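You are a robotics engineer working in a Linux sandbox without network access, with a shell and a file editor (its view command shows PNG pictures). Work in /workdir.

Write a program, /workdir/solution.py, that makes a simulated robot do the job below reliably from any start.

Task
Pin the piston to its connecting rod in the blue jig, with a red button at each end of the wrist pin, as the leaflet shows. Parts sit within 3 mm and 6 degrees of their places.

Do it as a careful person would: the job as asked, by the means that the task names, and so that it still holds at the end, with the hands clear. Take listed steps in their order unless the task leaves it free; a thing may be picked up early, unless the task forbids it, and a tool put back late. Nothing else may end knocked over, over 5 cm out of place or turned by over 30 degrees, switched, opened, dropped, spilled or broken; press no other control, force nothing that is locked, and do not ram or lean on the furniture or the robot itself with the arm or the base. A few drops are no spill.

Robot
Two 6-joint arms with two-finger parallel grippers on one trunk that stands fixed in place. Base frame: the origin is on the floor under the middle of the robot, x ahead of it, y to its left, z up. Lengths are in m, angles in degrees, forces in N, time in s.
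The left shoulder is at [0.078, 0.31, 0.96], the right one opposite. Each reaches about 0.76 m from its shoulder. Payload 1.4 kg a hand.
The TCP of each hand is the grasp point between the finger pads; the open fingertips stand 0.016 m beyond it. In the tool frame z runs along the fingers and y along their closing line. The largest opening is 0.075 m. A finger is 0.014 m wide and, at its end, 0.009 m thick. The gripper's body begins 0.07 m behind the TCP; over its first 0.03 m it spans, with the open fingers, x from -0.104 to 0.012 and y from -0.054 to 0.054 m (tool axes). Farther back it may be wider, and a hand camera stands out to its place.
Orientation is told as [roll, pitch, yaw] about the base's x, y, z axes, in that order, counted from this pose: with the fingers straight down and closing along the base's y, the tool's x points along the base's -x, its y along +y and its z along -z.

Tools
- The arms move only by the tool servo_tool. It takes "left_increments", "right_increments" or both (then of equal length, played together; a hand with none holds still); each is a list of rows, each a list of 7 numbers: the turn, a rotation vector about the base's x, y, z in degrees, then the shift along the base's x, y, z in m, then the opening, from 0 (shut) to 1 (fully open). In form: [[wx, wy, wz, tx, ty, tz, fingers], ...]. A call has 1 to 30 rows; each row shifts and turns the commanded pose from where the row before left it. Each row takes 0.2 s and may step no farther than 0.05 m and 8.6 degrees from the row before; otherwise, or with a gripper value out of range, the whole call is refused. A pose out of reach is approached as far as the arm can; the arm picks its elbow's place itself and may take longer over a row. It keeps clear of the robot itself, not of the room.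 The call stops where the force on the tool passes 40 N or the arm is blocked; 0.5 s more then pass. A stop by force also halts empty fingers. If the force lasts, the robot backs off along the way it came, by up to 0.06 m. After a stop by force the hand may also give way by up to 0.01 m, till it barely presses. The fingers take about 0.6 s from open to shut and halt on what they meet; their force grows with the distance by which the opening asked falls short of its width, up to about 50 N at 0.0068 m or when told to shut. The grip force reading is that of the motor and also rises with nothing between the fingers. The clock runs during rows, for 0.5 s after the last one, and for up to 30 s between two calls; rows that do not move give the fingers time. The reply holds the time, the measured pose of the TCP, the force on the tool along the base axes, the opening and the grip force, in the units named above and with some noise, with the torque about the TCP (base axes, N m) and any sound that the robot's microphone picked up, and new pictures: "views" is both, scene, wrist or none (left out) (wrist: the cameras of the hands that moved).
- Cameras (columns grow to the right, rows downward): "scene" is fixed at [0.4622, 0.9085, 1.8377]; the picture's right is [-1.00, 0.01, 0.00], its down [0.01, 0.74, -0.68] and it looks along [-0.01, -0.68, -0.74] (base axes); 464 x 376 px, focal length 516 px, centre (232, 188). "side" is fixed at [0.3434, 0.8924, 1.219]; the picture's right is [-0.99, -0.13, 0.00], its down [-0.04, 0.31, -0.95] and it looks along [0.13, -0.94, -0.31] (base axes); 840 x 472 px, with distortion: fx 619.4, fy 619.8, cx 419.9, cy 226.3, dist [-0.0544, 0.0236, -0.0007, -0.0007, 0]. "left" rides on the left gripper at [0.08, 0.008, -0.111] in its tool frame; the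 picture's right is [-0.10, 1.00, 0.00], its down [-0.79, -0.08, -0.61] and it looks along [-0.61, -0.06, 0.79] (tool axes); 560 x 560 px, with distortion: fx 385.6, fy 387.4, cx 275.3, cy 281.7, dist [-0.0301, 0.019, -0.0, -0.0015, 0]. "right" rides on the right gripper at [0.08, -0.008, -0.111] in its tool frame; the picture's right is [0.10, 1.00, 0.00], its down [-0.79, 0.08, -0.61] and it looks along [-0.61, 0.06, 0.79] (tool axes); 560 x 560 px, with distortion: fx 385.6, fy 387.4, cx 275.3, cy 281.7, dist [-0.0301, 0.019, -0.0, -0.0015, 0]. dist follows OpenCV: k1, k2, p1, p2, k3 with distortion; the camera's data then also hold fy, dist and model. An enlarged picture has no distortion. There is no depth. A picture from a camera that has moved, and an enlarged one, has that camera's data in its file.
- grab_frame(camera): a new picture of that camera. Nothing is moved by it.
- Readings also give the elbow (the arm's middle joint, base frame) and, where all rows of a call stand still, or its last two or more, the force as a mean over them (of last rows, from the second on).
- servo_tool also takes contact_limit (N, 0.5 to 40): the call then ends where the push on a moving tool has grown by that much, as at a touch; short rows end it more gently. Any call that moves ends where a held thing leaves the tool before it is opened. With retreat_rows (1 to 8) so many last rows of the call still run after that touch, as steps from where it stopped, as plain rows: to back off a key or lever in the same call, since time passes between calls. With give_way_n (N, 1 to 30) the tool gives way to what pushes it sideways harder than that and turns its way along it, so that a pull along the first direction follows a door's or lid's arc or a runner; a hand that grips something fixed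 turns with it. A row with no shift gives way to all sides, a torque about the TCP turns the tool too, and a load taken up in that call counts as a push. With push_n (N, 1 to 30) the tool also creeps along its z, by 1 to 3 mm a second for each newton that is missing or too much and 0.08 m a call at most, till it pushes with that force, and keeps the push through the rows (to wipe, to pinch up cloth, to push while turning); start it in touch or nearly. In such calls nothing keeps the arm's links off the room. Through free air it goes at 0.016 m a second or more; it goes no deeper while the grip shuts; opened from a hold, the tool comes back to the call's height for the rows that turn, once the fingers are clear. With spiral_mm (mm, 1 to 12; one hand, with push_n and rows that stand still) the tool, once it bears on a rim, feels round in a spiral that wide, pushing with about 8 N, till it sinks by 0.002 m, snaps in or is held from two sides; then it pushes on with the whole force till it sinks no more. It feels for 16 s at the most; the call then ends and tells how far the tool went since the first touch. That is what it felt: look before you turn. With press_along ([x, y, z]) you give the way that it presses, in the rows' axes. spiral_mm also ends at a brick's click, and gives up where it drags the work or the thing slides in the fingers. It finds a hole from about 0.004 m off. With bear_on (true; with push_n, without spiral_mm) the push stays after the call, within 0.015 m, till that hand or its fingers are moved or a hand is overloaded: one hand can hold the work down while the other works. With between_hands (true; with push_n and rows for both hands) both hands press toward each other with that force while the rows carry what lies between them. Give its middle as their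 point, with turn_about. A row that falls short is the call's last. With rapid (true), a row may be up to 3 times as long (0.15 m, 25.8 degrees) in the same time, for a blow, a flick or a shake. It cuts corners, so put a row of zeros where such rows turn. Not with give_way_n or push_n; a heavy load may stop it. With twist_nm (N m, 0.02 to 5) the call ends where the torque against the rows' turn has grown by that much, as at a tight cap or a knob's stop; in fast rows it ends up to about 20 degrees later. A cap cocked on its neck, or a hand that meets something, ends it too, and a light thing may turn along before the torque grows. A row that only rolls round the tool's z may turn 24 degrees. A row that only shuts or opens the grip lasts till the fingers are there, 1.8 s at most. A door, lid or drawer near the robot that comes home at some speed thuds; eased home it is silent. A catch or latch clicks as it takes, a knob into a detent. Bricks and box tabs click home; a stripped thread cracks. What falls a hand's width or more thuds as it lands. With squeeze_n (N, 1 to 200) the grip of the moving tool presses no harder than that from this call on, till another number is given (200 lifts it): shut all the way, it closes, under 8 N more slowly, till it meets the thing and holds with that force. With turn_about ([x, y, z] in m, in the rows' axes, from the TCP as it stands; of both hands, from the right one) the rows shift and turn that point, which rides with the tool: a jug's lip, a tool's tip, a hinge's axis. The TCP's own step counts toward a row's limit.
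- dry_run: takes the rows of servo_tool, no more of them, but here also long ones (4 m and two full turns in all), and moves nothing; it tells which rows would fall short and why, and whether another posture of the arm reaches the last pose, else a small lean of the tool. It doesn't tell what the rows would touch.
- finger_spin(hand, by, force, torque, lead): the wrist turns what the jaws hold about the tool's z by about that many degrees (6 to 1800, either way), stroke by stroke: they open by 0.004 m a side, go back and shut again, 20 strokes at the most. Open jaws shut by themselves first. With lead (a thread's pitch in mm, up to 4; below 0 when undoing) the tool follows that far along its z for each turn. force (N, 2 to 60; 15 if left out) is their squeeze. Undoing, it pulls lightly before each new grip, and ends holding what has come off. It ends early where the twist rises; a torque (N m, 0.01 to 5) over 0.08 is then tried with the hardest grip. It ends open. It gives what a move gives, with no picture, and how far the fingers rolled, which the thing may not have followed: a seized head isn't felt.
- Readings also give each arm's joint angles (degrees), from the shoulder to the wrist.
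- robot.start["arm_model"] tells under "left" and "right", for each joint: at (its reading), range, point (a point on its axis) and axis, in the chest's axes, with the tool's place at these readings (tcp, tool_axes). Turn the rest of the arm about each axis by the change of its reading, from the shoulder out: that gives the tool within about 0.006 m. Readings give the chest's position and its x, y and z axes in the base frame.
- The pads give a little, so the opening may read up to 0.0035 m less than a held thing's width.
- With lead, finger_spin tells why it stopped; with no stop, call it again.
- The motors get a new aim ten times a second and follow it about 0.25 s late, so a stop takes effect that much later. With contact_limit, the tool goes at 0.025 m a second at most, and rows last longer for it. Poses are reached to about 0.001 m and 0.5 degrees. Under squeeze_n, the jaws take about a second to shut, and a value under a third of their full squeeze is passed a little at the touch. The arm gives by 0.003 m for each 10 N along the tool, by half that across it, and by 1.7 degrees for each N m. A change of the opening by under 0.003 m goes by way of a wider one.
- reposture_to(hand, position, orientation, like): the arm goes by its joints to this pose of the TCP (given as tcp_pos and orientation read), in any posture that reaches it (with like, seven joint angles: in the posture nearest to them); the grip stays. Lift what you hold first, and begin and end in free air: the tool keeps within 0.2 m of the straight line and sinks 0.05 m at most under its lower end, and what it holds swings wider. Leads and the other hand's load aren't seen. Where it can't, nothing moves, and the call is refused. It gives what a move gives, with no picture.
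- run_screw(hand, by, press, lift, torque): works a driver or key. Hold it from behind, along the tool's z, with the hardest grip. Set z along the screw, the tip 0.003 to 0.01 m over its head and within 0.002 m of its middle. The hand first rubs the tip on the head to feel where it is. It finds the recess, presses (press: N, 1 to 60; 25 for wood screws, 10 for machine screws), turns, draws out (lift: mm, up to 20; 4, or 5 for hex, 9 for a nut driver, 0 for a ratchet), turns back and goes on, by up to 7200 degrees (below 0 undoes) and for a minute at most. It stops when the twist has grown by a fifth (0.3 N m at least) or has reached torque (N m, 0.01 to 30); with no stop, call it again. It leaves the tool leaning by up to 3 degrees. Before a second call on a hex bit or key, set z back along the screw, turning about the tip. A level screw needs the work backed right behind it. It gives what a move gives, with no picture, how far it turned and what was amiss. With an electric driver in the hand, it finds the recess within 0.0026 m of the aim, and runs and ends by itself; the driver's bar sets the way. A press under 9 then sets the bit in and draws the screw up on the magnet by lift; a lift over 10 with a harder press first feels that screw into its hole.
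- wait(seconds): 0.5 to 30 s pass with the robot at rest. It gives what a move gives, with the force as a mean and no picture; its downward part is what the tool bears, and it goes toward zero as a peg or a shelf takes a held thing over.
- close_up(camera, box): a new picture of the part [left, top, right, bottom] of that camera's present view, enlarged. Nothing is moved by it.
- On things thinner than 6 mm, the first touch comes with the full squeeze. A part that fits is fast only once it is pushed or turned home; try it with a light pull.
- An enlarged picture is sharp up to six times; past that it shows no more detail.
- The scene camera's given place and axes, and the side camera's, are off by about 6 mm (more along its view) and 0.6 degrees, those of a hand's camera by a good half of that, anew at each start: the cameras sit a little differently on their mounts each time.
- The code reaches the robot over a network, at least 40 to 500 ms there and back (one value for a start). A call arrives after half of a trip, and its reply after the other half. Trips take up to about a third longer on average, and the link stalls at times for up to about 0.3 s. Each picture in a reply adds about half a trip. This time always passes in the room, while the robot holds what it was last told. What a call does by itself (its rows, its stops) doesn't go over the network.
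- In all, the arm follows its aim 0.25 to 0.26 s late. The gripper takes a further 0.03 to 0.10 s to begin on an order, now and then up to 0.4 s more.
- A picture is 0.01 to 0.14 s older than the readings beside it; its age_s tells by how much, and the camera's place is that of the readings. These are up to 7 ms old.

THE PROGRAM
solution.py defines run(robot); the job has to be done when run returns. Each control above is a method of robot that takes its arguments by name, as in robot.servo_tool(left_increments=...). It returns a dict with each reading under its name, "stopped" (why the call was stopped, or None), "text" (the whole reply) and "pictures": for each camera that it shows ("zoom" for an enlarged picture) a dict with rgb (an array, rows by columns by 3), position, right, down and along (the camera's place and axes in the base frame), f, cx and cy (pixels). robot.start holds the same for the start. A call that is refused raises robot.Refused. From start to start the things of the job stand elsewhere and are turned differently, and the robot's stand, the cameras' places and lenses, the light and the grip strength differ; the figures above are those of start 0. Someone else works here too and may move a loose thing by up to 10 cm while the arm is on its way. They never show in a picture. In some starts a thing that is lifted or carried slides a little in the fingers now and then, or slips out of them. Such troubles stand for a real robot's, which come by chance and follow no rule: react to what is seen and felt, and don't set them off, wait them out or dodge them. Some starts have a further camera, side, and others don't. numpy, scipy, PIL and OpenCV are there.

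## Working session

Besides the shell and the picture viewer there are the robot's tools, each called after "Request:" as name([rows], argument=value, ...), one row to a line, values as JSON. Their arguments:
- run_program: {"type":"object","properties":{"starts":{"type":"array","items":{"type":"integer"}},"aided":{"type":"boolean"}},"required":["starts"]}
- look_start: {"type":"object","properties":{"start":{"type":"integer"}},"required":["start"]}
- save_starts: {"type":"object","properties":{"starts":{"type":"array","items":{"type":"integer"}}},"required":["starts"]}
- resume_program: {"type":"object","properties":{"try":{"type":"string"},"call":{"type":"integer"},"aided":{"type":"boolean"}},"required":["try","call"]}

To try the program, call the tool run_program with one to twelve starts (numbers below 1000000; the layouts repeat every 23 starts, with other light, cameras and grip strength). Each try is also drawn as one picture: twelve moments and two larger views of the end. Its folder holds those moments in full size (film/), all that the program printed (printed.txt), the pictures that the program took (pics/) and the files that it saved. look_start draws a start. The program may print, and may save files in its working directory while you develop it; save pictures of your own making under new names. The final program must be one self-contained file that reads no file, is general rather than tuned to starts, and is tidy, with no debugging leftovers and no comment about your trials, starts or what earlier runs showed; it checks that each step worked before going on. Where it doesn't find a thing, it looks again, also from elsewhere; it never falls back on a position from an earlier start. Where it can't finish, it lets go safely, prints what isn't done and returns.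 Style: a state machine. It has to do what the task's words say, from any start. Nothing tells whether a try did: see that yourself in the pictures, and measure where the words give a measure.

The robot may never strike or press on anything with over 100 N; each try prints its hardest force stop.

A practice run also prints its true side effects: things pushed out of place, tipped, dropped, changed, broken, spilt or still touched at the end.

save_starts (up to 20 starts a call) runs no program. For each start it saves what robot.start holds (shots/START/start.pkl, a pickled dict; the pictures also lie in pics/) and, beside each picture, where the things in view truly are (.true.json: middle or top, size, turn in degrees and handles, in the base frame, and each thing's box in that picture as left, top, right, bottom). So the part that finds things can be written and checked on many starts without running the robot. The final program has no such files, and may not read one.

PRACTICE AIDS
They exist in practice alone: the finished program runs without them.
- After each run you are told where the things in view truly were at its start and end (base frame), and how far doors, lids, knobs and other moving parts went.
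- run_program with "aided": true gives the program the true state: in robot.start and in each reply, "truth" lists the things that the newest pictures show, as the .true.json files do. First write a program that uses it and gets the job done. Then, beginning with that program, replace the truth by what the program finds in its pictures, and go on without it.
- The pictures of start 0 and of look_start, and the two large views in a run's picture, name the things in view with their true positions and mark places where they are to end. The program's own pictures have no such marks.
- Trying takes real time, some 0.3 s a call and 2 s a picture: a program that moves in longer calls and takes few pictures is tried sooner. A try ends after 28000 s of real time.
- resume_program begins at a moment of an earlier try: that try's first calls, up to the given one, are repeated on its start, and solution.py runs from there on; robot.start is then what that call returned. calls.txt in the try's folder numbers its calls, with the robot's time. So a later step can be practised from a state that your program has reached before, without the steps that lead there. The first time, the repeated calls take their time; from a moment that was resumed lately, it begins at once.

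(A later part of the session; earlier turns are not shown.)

```bash
cd /workdir; cat src/10_geom.py src/20_shapes.py src/30_fit.py
```

```text
import copy
import functools
import itertools

import cv2
import numpy as np
from scipy import ndimage
from scipy.spatial.distance import cdist
from scipy.spatial.transform import Rotation

MM = 1e-3
X, Y, Z = np.eye(3)


class Setback(Exception):
    """A step did not go as meant."""


# ---------------------------------------------------------------- poses

def unit(v):
    return v / np.maximum(np.linalg.norm(v, axis=-1, keepdims=True), 1e-12)


def turn(axis, degrees):
    return cv2.Rodrigues(unit(np.asarray(axis, float)) * np.radians(degrees))[0]


def rotvec(R):
    return Rotation.from_matrix(R).as_rotvec()


def square_up(R):
    u, _, vt = np.linalg.svd(R)
    return u @ vt


def pose(p=(0, 0, 0), R=None):
    T = np.eye(4)
    T[:3, 3] = p
    if R is not None:
        T[:3, :3] = R
    return T


def inv(T):
    return pose(-T[:3, :3].T @ T[:3, 3], T[:3, :3].T)


def apply(T, points):
    return np.asarray(points) @ T[:3, :3].T + T[:3, 3]


def moved(T, step):
    """T shifted by step[:3] and turned by step[3:] about its own origin."""
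    step = np.r_[step, np.zeros(6 - len(step))]
    return pose(T[:3, 3] + step[:3], cv2.Rodrigues(step[3:])[0] @ T[:3, :3])


def gap(A, B):
    """The step that takes pose A to pose B."""
    return np.r_[B[:3, 3] - A[:3, 3], rotvec(B[:3, :3] @ A[:3, :3].T)]


def swing(a, b):
    """The smallest rotation that takes direction a to direction b."""
    axis = np.cross(a, b)
    if np.linalg.norm(axis) < 1e-9:
        return np.eye(3) if a @ b > 0 else turn(np.cross(a, [0.6, 0.48, 0.64]), 180)
    return turn(axis, np.degrees(np.arctan2(np.linalg.norm(axis), a @ b)))


def angle(a, b):
    return np.degrees(np.arccos(np.clip(unit(a) @ unit(b), -1, 1)))


def heading(v):
    return np.degrees(np.arctan2(v[1], v[0]))


def wrap(degrees, period=360):
    return (degrees + period / 2) % period - period / 2


def spread(shift_mm, turn_degrees):
    """A covariance of a pose from its standard deviations."""
    return np.diag(np.r_[np.ones(3) * shift_mm * MM, np.radians(np.ones(3) * turn_degrees)] ** 2)


def hinged(cov, lever):
    """The same covariance for an origin that lies at lever from the centre of the turns."""
    J = np.eye(6)
    J[:3, 3:] = np.cross(np.eye(3), lever).T
    return J @ cov @ J.T


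# ---------------------------------------------------------------- shapes

def circle(r, n=48, centre=(0, 0), span=None):
    a = np.arange(n) * 2 * np.pi / n if span is None else np.radians(np.linspace(*span, n))
    return np.c_[centre[0] + r * np.cos(a), centre[1] + r * np.sin(a)]


def rectangle(x0, x1, y0, y1, r=0.0):
    if r == 0:
        return np.array([[x1, y1], [x0, y1], [x0, y0], [x1, y0]], float)
    corners = rectangle(x0 + r, x1 - r, y0 + r, y1 - r)
    return np.vstack([circle(r, 4, c, (90 * i, 90 * i + 90)) for i, c in enumerate(corners)])


def ring(outline, level, axis=2):
    return np.insert(np.asarray(outline, float), axis, level, axis=1)


class Shape:
    """Edges for matching pictures and convex solids for hiding and clearance. Built in mm."""

    def __init__(self, skin=-0.3):
        self.skin = skin * MM
        self.edge_list, self.solid_list, self.corner_list = [], [], []

    def loft(self, rings, edges=True, solid=True):
        P = np.array(rings, float) * MM
        Q = np.roll(P, -1, 1)
        area = np.cross(P[0] - P[0].mean(0), Q[0] - P[0].mean(0)).sum(0)
        sign = np.sign(area @ (P[-1].mean(0) - P[0].mean(0)))
        sides = unit(sign * np.cross(Q[1:] - P[:-1], P[1:] - Q[:-1]))
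        cap = np.broadcast_to(unit(sign * area), (1, *P.shape[1:]))
        N = np.concatenate([-cap, sides, cap])
        if edges:
            for group in ((P, Q, N[:-1], N[1:]), (P[:-1], P[1:], np.roll(sides, 1, 1), sides)):
                self.edge_list.append(np.stack(group, -2).reshape(-1, 4, 3))
        if solid:
            normals = np.vstack([N[0, :1], N[-1, :1], sides.reshape(-1, 3)])
            self.solid_list.append(np.c_[normals, (P.reshape(-1, 3) @ normals.T).max(0)])
            self.corner_list.append(P.reshape(-1, 3))
        return self

    def prism(self, outline, low, high, axis=2, **flags):
        return self.loft([ring(outline, low, axis), ring(outline, high, axis)], **flags)

    def box(self, x0, x1, y0, y1, z0, z1, r=0.0, **flags):
        if r == 0:
            return self.prism(rectangle(x0, x1, y0, y1), z0, z1, **flags)
        steps = [(r * (1 - np.sin(a)), r * (1 - np.cos(a))) for a in np.radians([5, 30, 60, 90])]
        levels = [(i, z0 + h) for i, h in steps] + [(i, z1 - h) for i, h in steps[::-1]]
        rings = [ring(rectangle(x0 + i, x1 - i, y0 + i, y1 - i, r - i), z) for i, z in levels]
        i = 0.45 * r
        return self.loft(rings, solid=False).box(x0 + i, x1 - i, y0 + i, y1 - i, z0 + i, z1 - i, edges=False)

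    def lathe(self, profile, centre=(0, 0), axis=2, n=48, **flags):
        return self.loft([ring(circle(r, n, centre), h, axis) for r, h in profile], **flags)

    def line(self, points, normals, every=1):
        """An outline drawn on a face; one that tells little is matched only at every so many of its pieces."""
        P = np.array(points, float) * MM
        N = np.broadcast_to(normals, P.shape)
        self.edge_list.append(np.stack([P, np.roll(P, -1, 0), N, 0 * N], 1)[::every])
        return self

    def done(self):
        E = np.concatenate(self.edge_list)
        self.a, self.b, self.n1, self.n2 = E.transpose(1, 0, 2)
        self.drawn = ~self.n2.any(1)
        self.crease = (self.n1 * self.n2).sum(1) < np.cos(np.radians(33))
        self.planes = np.vstack(self.solid_list)
        self.firsts = np.cumsum([0] + [len(s) for s in self.solid_list[:-1]])
        self.corners = np.vstack(self.corner_list)
        self.middle = (self.corners.min(0) + self.corners.max(0)) / 2
        self.radius = np.linalg.norm(self.corners - self.middle, axis=1).max()
        return self

    def facing(self, eye):
        """The edges that would show from the eye if nothing stood before them."""
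        sight = unit(eye - (self.a + self.b) / 2)
        front1, front2 = (self.n1 * sight).sum(1), (self.n2 * sight).sum(1)
        return np.flatnonzero(np.where(self.drawn, front1 > 0.15, ((front1 > 0) != (front2 > 0)) | self.crease & (front1 > 0)))

    def distance(self, points):
        """A lower bound of the distance to the solids; negative inside."""
        d = points @ self.planes[:, :3].T - self.planes[:, 3]
        return np.maximum.reduceat(d, self.firsts, 1).min(1)

    def hides(self, points, eye, skin=0.15 * MM):
        """Whether the solids, shrunk by skin, stand between each point and the eye."""
        ray = eye - points
        along = np.clip(((self.middle - points) * ray).sum(1) / (ray * ray).sum(1), 0, 1)
        near = np.linalg.norm(points + along[:, None] * ray - self.middle, axis=1) < self.radius - min(skin, 0)
        hidden = np.zeros(len(points), bool)
        if near.any():
            planes = self.planes.astype(np.float32)
            a = points[near].astype(np.float32) @ planes[:, :3].T - (planes[:, 3] - np.float32(skin))
            b = (self.planes[:, :3] @ eye - self.planes[:, 3] + skin).astype(np.float32)
            with np.errstate(divide='ignore', invalid='ignore'):
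                t = a / (a - b)
            enter = np.maximum.reduceat(np.where(a > 0, np.where(b > 0, 2, t), 0), self.firsts, 1)
            leave = np.minimum.reduceat(np.where((b > 0) & (a <= 0), t, 1), self.firsts, 1)
            hidden[near] = (enter < leave).any(1)
        return hidden


class Balls:
    """A rough shape made of balls (x, y, z, radius; in m)."""

    skin = 0.0

    def __init__(self, balls):
        self.centres, self.radii = balls[:, :3], balls[:, 3]
        self.middle = self.centres.mean(0)
        self.radius = (np.linalg.norm(self.centres - self.middle, axis=1) + self.radii).max()

    def distance(self, points):
        return (np.linalg.norm(points[:, None] - self.centres, axis=2) - self.radii).min(1)

    def hides(self, points, eye, skin):
        ray, offset = points - eye, self.centres - eye
        square = (ray * ray).sum(1, keepdims=True)
        along = np.clip(ray @ offset.T / square, 0, 1)
        return ((offset ** 2).sum(1) - along * (2 * ray @ offset.T - along * square) < self.radii ** 2).any(1)


# ---------------------------------------------------------------- the things (mm)

def piston_shape():
    """Origin on the pin's bore; x from crown to skirt, z along the bore."""
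    s = Shape().lathe([(50.2, -38.2), (51, -37.4), (51, -18.6)], axis=0, n=72)
    for x in (-33.6, -32.2, -29.1, -27.7, -24.9, -21.0):
        s.line(ring(circle(51, 72), x, 0), ring(circle(1, 72), 0, 0), every=4)
    boss = [(-18.6, -19.1), (13.3, -19.1), (19.2, -13.2), (19.2, 13.2), (13.3, 19.1), (-18.6, 19.1)]
    for g in (1, -1):
        s.prism(boss, g * 13.1, g * 49.8)
        s.line(ring(circle(12.2), g * 49.8), g * Z).line(ring(circle(12.2), g * 13.1), -g * Z)
        outer, inner = (g * circle(r, 17, span=(-39.8, 39.8)) for r in (51, 46.4))
        s.prism(np.vstack([outer, inner[::-1]]), -18.6, 20.9, axis=0, solid=False)
        for k in range(0, 16, 4):
            s.prism([*outer[k:k + 5:2], 1.003 * inner[k + 4], 1.003 * inner[k]], -18.6, 20.9, axis=0, edges=False)
        arc = g * circle(51, 13, span=(-28, 28))
        patch = np.vstack([ring(arc, -14.1, 0), ring(arc[::-1], 17, 0)])
        s.line(patch, unit(patch * [0, 1, 1]))
        for h in (1, -1):
            s.box(-18.6, 12.8, h * 19.1, h * 40, g * 26.4, g * 30.9)
    return s.done()


def rod_shape():
    """Origin in the middle of the small end; x towards the big end, z along the bores."""
    s = Shape().lathe([(15.9, -12), (17.2, -10.7), (17.2, 10.7), (15.9, 12)])
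    side = np.vstack([circle(37, 12, span=(0, 55)), [(21, 44), (-21, 44)], circle(37, 12, span=(125, 180))])
    s.prism(np.vstack([side[:-1], -side[:-1]]) + [145.4, 0], -12, 12, solid=False)
    s.lathe([(37, -12), (37, 12)], centre=(145.4, 0), n=24, edges=False).box(124.4, 166.4, -44, 44, -12, 12, edges=False)
    flank = np.array([(12, 9), (100.3, 12.8), (118, 24.9)])
    s.prism(np.vstack([flank, flank[::-1] * [1, -1]]), -7.3, 7.3, solid=False)
    for part in (flank[:2], flank[1:]):
        s.prism(np.vstack([part, part[::-1] * [1, -1]]), -7.3, 7.3, edges=False)
    for g in (1, -1):
        for outline in (circle(12.2), circle(13.6), circle(28.1, 64, (145.4, 0))):
            s.line(ring(outline, g * 12), g * Z)
        s.line(ring([(26, -5.3), (98, -8.6), (98, 8.6), (26, 5.3)], g * 7.3), g * Z)
        s.lathe([(6, 166.4), (6, 174)], centre=(g * 36, 0), axis=0, n=6, edges=False)
    return s.done()


def plug_shape(radius, half, chamfer, hole):
    s = Shape().lathe([(radius - chamfer, -half), (radius, chamfer - half), (radius, half - chamfer), (radius - chamfer, half)])
    return s.line(ring(circle(hole), half), Z).line(ring(circle(hole), -half), -Z).done()


def add_seat(s, top):
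    """The pads and V-blocks on which the piston lies."""
    s.box(-19.3, 23.6, -20.7, 20.7, top, top + 2.8).box(-38, -19.8, -14.9, 14.9, top, top + 1.5)
    for g in (1, -1):
        s.prism([(g * 21.2, top), (g * 53.4, top), (g * 53.4, top + 30.1), (g * 50.6, top + 30.1)], -37.6, -20.1, axis=0)
    return s


def jig_shape():
    """Origin under the peg; x towards the platform for the big end."""
    s = add_seat(Shape().box(-59.3, 233.4, -61.3, 61.3, 0, 12.2, 1.5), 12.2)
    s.box(-49.5, -38.7, -29.5, 29.5, 12.2, 34.5, 1.5).box(117.6, 226.5, -51.4, 51.4, 12.2, 51.4, 1)
    for g in (1, -1):
        s.box(117.6, 226.5, g * 47.6, g * 51.3, 51.4, 57)
    s.lathe([(1.95, 15), (1.95, 23.1), (1.15, 23.9)], n=16)
    return s.line(ring(rectangle(127, 217.3, 21.5, 39.8), -51.4, 1), -Y).done()


def cradle_shape():
    return add_seat(Shape().box(-49.2, 34.4, -57.2, 57.2, 0, 7.6, 1.5), 7.6).done()


def strip_shape():
    s = Shape().box(-68.6, 68.6, -20.9, 20.9, 0, 7.6, 1.5).lathe([(6.5, 7.6), (6.5, 21), (4.2, 22.7)], n=24)
    for x in (-47.8, 47.8):
        s.lathe([(1.9, 7.6), (1.9, 15), (1, 16)], centre=(x, 0), n=12)
    return s.done()


FINGER = np.array([(15, -4.7, 7.1, -0.25, 2.65), (-11.4, -28.8, 7.2, 0.8, 7.3), (-28, -42.2, 7.3, 1.5, 14.2),
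                   (-45, -72, 8, 2, 26), (-61, -94, 8, 2, 26)])  # z, from x, to x, inner and outer face


@functools.lru_cache(maxsize=32)
def hand_shape(width):
    """The gripper in its tool frame; only the outline of the fingers' ends is matched."""
    s, h = Shape(skin=-1.5), width / 2
    for g in (1, -1):
        rings = [ring(rectangle(x0, x1, g * (h + inner), g * (h + outer)), z) for z, x0, x1, inner, outer in FINGER]
        s.loft(rings[:3], solid=False)
        for k in range(len(rings) - 1):
            s.loft(rings[k:k + 2], edges=False)
    s.edge_list = [E[E[:, :2, 2].max(1) > FINGER[2, 0] * MM + 1e-6] for E in s.edge_list]
    s.box(-98, 10, -h - 22, h + 22, -70, -55, edges=False).box(-104, 12, -54, 54, -100, -70, edges=False).done()
    s.crease[:] = False
    return s


# ---------------------------------------------------------------- pictures

class Node:
    """A pose told in its parent's frame, and the shape that rides on it."""

    def __init__(self, value, shape=None, parent=None):
        self.value, self.shape, self.parent, self.owner = value, shape, parent, self

    @property
    def local(self):
        return self.owner.value

    def under(self, parent):
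        """A node with another parent that goes on sharing this one's value."""
        twin = copy.copy(self)
        twin.parent = parent
        return twin

    @property
    def T(self):
        return self.local if self.parent is None else self.parent.T @ self.local

    @property
    def p(self):
        return self.T[:3, 3]

    def chain(self):
        return [self] + ([] if self.parent is None else self.parent.chain())

    def step(self, change):
        self.value = moved(self.value, change)

    def towards(self, value):
        return gap(self.value, value)

    def slopes(self, points, directions):
        """How far points that ride on this node go along the directions for each part of a step."""
        axes = np.eye(3) if self.parent is None else self.parent.T[:3, :3]
        return np.hstack([directions @ axes, np.cross(points - self.p, directions) @ axes])

    def frozen(self):
        return Node(self.T, self.shape)

    def distance(self, points):
        return self.shape.distance(apply(inv(self.T), points))

    def hides(self, points, eye, skin=None):
        back = inv(self.T)
        return self.shape.hides(apply(back, points), apply(back, eye), self.shape.skin if skin is None else skin)


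def ramp(x, zero, one):
    return np.clip((x - zero) / (one - zero), 0, 1)


def remembered(method):
    def recall(self, key):
        if (method, key) not in self.memory:
            self.memory[method, key] = method(self, key).astype(np.float16)
        return self.memory[method, key]
    return recall


class View:
    """An undistorted picture, the node of the camera that took it, and the arms that stood in its way."""

    def __init__(self, picture, camera, screens=(), tint=None, zone=(np.zeros(3), np.inf)):
        self.camera, self.screens, self.rgb = camera, list(screens), np.ascontiguousarray(picture['rgb'])
        self.zone = zone  # the ball within which edges are matched
        if tint is not None:
            self.tint = tint
        self.f, self.centre = picture['f'], np.array([picture['cx'], picture['cy']]) - 0.5
        if 'dist' in picture:
            K = np.array([[self.f, 0, self.centre[0]], [0, picture['fy'], self.centre[1]], [0, 0, 1]])
            square = K.copy()
            square[1, 1] = self.f
            self.rgb = cv2.undistort(self.rgb, K, np.array(picture['dist'], float), None, square)
        self.size = np.array(self.rgb.shape[1::-1])
        self.memory, self.unexplained = {}, np.ones(self.rgb.shape[:2], np.float32)

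    def without(self, bodies):
        """The same view with the edges of known bodies muted."""
        twin = copy.copy(self)
        twin.memory, twin.unexplained = {}, self.unexplained.copy()
        for body in bodies:
            outline = Outline(self, body, bodies, 1000)
            for pixel in np.rint(outline.pixels).astype(int).tolist():
                cv2.circle(twin.unexplained, pixel, round(4 * outline.grain), 0, -1)
        return twin

    def project(self, points):
        q = apply(inv(self.camera.T), points)
        return self.centre + self.f * q[..., :2] / np.maximum(q[..., 2:], 1e-3)

    def slopes(self, points, directions):
        """How the points' pixels move along directions of the picture as the points move."""
        C = self.camera.T
        q = apply(inv(C), points)
        depth = np.maximum(q[:, 2:], 1e-3)
        return np.c_[directions, -(directions * q[:, :2] / depth).sum(1)] * self.f / depth @ C[:3, :3].T

    def inside(self, pixels, margin=3):
        return ((pixels >= margin) & (pixels <= self.size - 1 - margin)).all(-1)

    def sees(self, points, screens=()):
        seen = self.inside(self.project(points))
        for screen in (*self.screens, *screens):
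            if seen.any():
                seen[seen] = ~screen.hides(points[seen], self.camera.p)
        return seen

    def smooth(self, scale, rows=slice(None), columns=slice(None)):
        return cv2.GaussianBlur(self.rgb[rows, columns].astype(np.float32), (0, 0), 0.6 * scale)

    def sample(self, image, pixels):
        cells = np.clip(np.rint(pixels), 0, self.size - 1).astype(int)
        return image[cells[..., 1], cells[..., 0]].astype(np.float32)

    def tint(self):
        """The camera's colour cast, read from the grey gripper at the foot of a hand's picture."""
        w, h = self.size
        patch = np.log(self.smooth(2)[-h // 7:, w // 3:2 * w // 3] + 8)
        return np.median(-np.diff(patch).reshape(-1, 2), axis=0)

    @remembered
    def colour(self, name):
        """For each pixel, how well it has the named colour."""
        light = np.log(self.smooth(2) + 8)
        a, b = np.moveaxis(-np.diff(light) - self.tint, 2, 0)
        if name == 'red':
            return ramp(a - np.maximum(b, 0), 0.15, 0.35)
        if name == 'blue':
            return ramp(a + b, -0.15, -0.3)
        if name == 'grey':
            return ramp(a + b, 0.29, 0.21) * ramp(a + b, -0.3, -0.15) * ramp(abs(a), 0.22, 0.13)
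        if name == 'wood':
            return ramp(np.hypot(a - 0.125, b - 0.2), 0.11, 0.07)
        bright = ramp(light[..., 1] - np.median(light[..., 1]), -0.8, -0.5)
        return bright * ramp(a + b, -0.25, -0.1) * ramp(a, 0.3, 0.22) * ramp(b, 0.5, 0.38)

    @remembered
    def edges(self, level):
        """For each of eight directions, how near each cell of level x level pixels is to an edge across it."""
        small = cv2.resize(self.smooth(max(level, 1.5)), None, fx=1 / level, fy=1 / level, interpolation=cv2.INTER_AREA)
        gx, gy = (colour_step(cv2.Sobel(small, -1, *d) / 4, 2 * small) for d in ((1, 0), (0, 1)))
        xx, xy, yy = (gx * gx).sum(2), (gx * gy).sum(2), (gy * gy).sum(2)
        power, facing = xx + yy, np.arctan2(2 * xy, xx - yy)
        strength = power / (power + (0.05 * level ** 0.5) ** 2) * cv2.resize(self.unexplained, power.shape[::-1], interpolation=cv2.INTER_AREA)
        maps = []
        for k in range(8):
            m = (strength * np.maximum(np.cos(facing - k * np.pi / 4), 0) ** 1.5).astype(np.float32)
            maps.append(cv2.GaussianBlur(m, (0, 0), 0.7) - 0.8 * cv2.GaussianBlur(m, (0, 0), 5))
        return np.array(maps) / 0.5

    def evidence(self, level, pixels, normals):
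        maps = self.edges(level)
        k = np.rint(np.arctan2(normals[..., 1], normals[..., 0]) * 8 / np.pi).astype(np.int32) % 8
        u, v = (np.clip((pixels[..., i] + 0.5) / level, 0, maps.shape[2 - i] - 1).astype(np.int32) for i in (0, 1))
        return maps.ravel()[(k * maps.shape[1] + v) * maps.shape[2] + u].astype(np.float32)


def colour_step(difference, total):
    """A change of colour relative to the brightness, with a change of hue counting more than one of shade."""
    step = difference / (total + 50) * 2
    grey = step.mean(-1, keepdims=True)
    return np.concatenate([grey, 1.15 * (step - grey)], -1)


class Outline:
    """Evenly spaced points on those edges of a body that a view can see."""

    def __init__(self, view, body, screens=(), most=300):
        self.view, self.body = view, body
        S, T, eye = body.shape, body.T, view.camera.p
        chosen = S.facing(apply(inv(T), eye))
        ends = view.project(apply(T, np.stack([S.a[chosen], S.b[chosen]])))
        length = np.minimum(np.linalg.norm(ends[1] - ends[0], axis=1), 1500) + 1e-9
        total = np.cumsum(length)
        spacing = max(3, total[-1] / (6 * most))
        marks = np.arange(spacing / 2, total[-1], spacing)
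        k = np.searchsorted(total, marks)
        edge, part = chosen[k], 1 - (total[k] - marks) / length[k]
        local = S.a[edge] + part[:, None] * (S.b - S.a)[edge]
        world = apply(T, local)
        keep = np.flatnonzero(view.inside(view.project(world)) & (np.linalg.norm(world - view.zone[0], axis=1) < view.zone[1]))
        share = len(keep) / max(len(world), 1)
        keep = keep[::1 + len(keep) // (2 * most)]
        keep = keep[~body.hides(world[keep], eye, 0.15 * MM)]
        exposed = len(keep)
        for screen in (*view.screens, *screens):
            if screen is not body:
                keep = keep[~screen.hides(world[keep], eye)]
        self.share = share * len(keep) / max(exposed, 1)
        self.edge, self.part, self.local = edge[keep], part[keep], local[keep]
        self.pixels = view.project(world[keep])
        self.normal = unit((ends[1] - ends[0])[k[keep]])[:, ::-1] * [1, -1]
        self.grain = max(1.0, 0.4 * MM * view.f / np.linalg.norm(apply(T, S.middle) - eye))

    def __len__(self):
        return len(self.local)

    @property
    def points(self):
        return apply(self.body.T, self.local)

    def search(self, reach):
        """Find the picture's strongest edges within reach (pixels) across each point."""
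        scale = 1 if reach <= 6 else 2 if reach <= 18 else 4
        n = int(np.ceil(reach / scale)) + 2
        offsets = np.arange(-n, n + 1) * float(scale)
        line = self.pixels[:, None] + offsets[:, None] * self.normal[:, None]
        along = scale * self.normal[:, None, ::-1] * [1, -1]
        low, high = np.maximum(self.pixels.min(0) - reach - 6 * scale, 0).astype(int), (self.pixels.max(0) + reach + 7 * scale).astype(int)
        patch = self.view.smooth(scale, slice(low[1], high[1]), slice(low[0], high[0]))
        colour = sum(cv2.remap(patch, (line - low + k * along).astype(np.float32), None, cv2.INTER_LINEAR,
                               borderMode=cv2.BORDER_REPLICATE) for k in (-1.5, 0, 1.5)) / 3
        g = np.linalg.norm(colour_step(colour[:, 2:] - colour[:, :-2], colour[:, 2:] + colour[:, :-2]), axis=2)
        left, mid, right = g[:, :-2], g[:, 1:-1], g[:, 2:]
        peak = np.where((mid > left) & (mid >= right) & (mid > 0.025), mid, 0)
        best = np.argsort(-peak, 1)[:, :5]
        shift = 0.5 * (left - right) / np.minimum(left - 2 * mid + right, -1e-9)
        strength = np.take_along_axis(peak, best, 1)
        self.found = np.take_along_axis(offsets[2:-2] + scale * np.clip(shift, -0.5, 0.5), best, 1)
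        self.strength = strength ** 2 / (strength ** 2 + 0.07 ** 2) * np.sqrt(strength / (strength[:, :1] + 1e-9))

    def misfit(self, width):
        """Each point's distance from the edge found for it, and its weight."""
        miss = self.found - ((self.view.project(self.points) - self.pixels) * self.normal).sum(1)[:, None]
        odds = self.strength * np.exp(-0.5 * (miss / width) ** 2)
        total = odds.sum(1)
        return (odds * miss).sum(1) / (total + 1e-9), total / (total + 0.15)

    def agreement(self):
        """The share of the points that lie on an edge of the picture."""
        return float(self.misfit(0.9 * self.grain)[1].mean())


def agreement(outlines, doubt=0.0):
    shares = np.array([o.share for o in outlines])
    return float(shares @ [o.agreement() for o in outlines] / (shares.sum() + doubt)) if outlines else 0.0


# ---------------------------------------------------------------- what is known

class Belief:
    """A set of nodes with their joint covariance, corrected by laying shapes on the edges of pictures."""

    def __init__(self):
        self.nodes, self.P = [], np.zeros((0, 0))
        self.random = np.random.default_rng(0)

    def rows(self, node):
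        i = self.nodes.index(node)
        return slice(6 * i, 6 * i + 6)

    def reset(self, node, cov):
        if node not in self.nodes:
            self.nodes.append(node)
            self.P = np.pad(self.P, (0, 6))
        self.loosen(node, cov, keep=0)

    def loosen(self, node, cov, keep=1.0):
        rows = self.rows(node)
        self.P[rows] *= keep
        self.P[:, rows] *= keep
        self.P[rows, rows] += cov

    def drop(self, node):
        if node in self.nodes:
            self.P = np.delete(np.delete(self.P, self.rows(node), 0), self.rows(node), 1)
            self.nodes.remove(node)

    def save(self):
        return [node.value for node in self.nodes], self.P.copy()

    def extended(self, saved):
        """A saved state together with the nodes that have been added since."""
        values, P = self.save()
        P[:len(saved[1]), :len(saved[1])] = saved[1]
        return saved[0] + values[len(saved[0]):], P

    def restore(self, saved):
        self.P = saved[1].copy()
        for node, value in zip(self.nodes, saved[0]):
            node.value = value

    def slopes(self, body, observer, points, directions):
        """How far points of a body go along the directions, as seen from the observer, with each unknown."""
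        J = np.zeros((len(points), len(self.P)))
        for sign, start in ((1, body), (-1, observer)):
            for node in start.chain():
                if node.owner in self.nodes:
                    J[:, self.rows(node.owner)] += sign * node.slopes(points, directions)
        return J

    def pixel_slopes(self, outline, directions):
        points = outline.points
        return self.slopes(outline.body, outline.view.camera, points, outline.view.slopes(points, directions))

    def shift(self, change):
        for node, step in zip(self.nodes, change.reshape(-1, 6)):
            node.step(step)

    def seed(self, outlines):
        """Try many states within the uncertainty and go to the one whose outlines meet most edges."""
        root = np.linalg.cholesky(self.P)
        thin = [slice(None, None, 1 + len(o) // 90) for o in outlines]
        moves = [np.stack([self.pixel_slopes(o, np.tile(d, (len(o), 1)))[t] @ root for d in np.eye(2)], 1)
                 for o, t in zip(outlines, thin)]
        stacked = np.concatenate(moves).reshape(-1, len(root))
        _, sizes, modes = np.linalg.svd(stacked, full_matrices=False)
        sizes, modes = sizes[:8] / np.sqrt(len(stacked) / 2), modes[:8]
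        if sizes[0] < 1.5 * min(o.grain for o in outlines):
            return
        guesses, width = np.zeros((1, len(modes))), np.full(len(modes), 1.2)
        for count in (4000, 2000, 1000):
            level = int(np.clip(np.ceil((width * sizes).max() / 5), 2, 6))
            trials = guesses[self.random.integers(len(guesses), size=count)] + self.random.normal(0, width, (count, len(modes)))
            score = -0.003 * (trials ** 2).sum(1)
            for o, t, move in zip(outlines, thin, moves):
                pixels = o.pixels[t] + np.einsum('kn,pcn->kpc', trials, move @ modes.T, optimize=True)
                score += o.view.evidence(level, pixels, o.normal[t]).mean(1) / len(outlines)
            guesses, width = trials[np.argsort(-score)[:12]], np.minimum(0.5 * width, 0.8 * level / sizes)
        self.shift(root @ modes.T @ guesses[0])

    def align(self, body, observer, T):
        """Go to the likeliest state in which the observer has the body at T."""
        corners = np.repeat(0.1 * np.eye(3), 3, 0)
        for _ in range(4):
            J = self.slopes(body, observer, apply(body.T, corners), np.tile(np.eye(3), (3, 1)))
            miss = (apply(observer.T @ T, corners[::3]) - apply(body.T, corners[::3])).ravel()
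            self.shift(self.P @ J.T @ np.linalg.solve(J @ self.P @ J.T + (0.5 * MM) ** 2 * np.eye(9), miss))

    def fit(self, views, bodies, screens=(), reaches=(9, 5, 3), prior=None):
        """Correct the state till the bodies' edges lie on those of the views; returns their outlines.

        With prior, a saved state, the present one is only the place to start from."""
        def outlines(most):
            return [o for o in (Outline(view, body, screens, most) for view in views for body in bodies) if len(o) >= 8]

        means, P = prior or self.save()
        H = info = np.linalg.inv(P)
        seen = [] if prior else outlines(150)
        if seen:
            self.seed(seen)
        for reach in reaches:
            seen = outlines(300 if reach == reaches[-1] else 150)
            for o in seen:
                o.search(reach * o.grain)
            slopes = [self.pixel_slopes(o, o.normal) for o in seen]
            for width in np.maximum(reach * np.array([0.45, 0.35, 0.27, 0.2]), 0.8):
                H, g = info.copy(), info @ np.concatenate([n.towards(m) for n, m in zip(self.nodes, means)])
                for o, J in zip(seen, slopes):
                    miss, weight = o.misfit(width * o.grain)
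                    weight = weight / (o.grain ** 2 * (0.3 + 0.5 * width ** 2) * max(1, len(o) / 60))
                    H += J.T @ (J * weight[:, None])
                    g += J.T @ (weight * miss)
                self.shift(np.linalg.solve(H, g))
        self.P = np.linalg.inv(H)
        self.P = (self.P + self.P.T) / 2
        return seen
```

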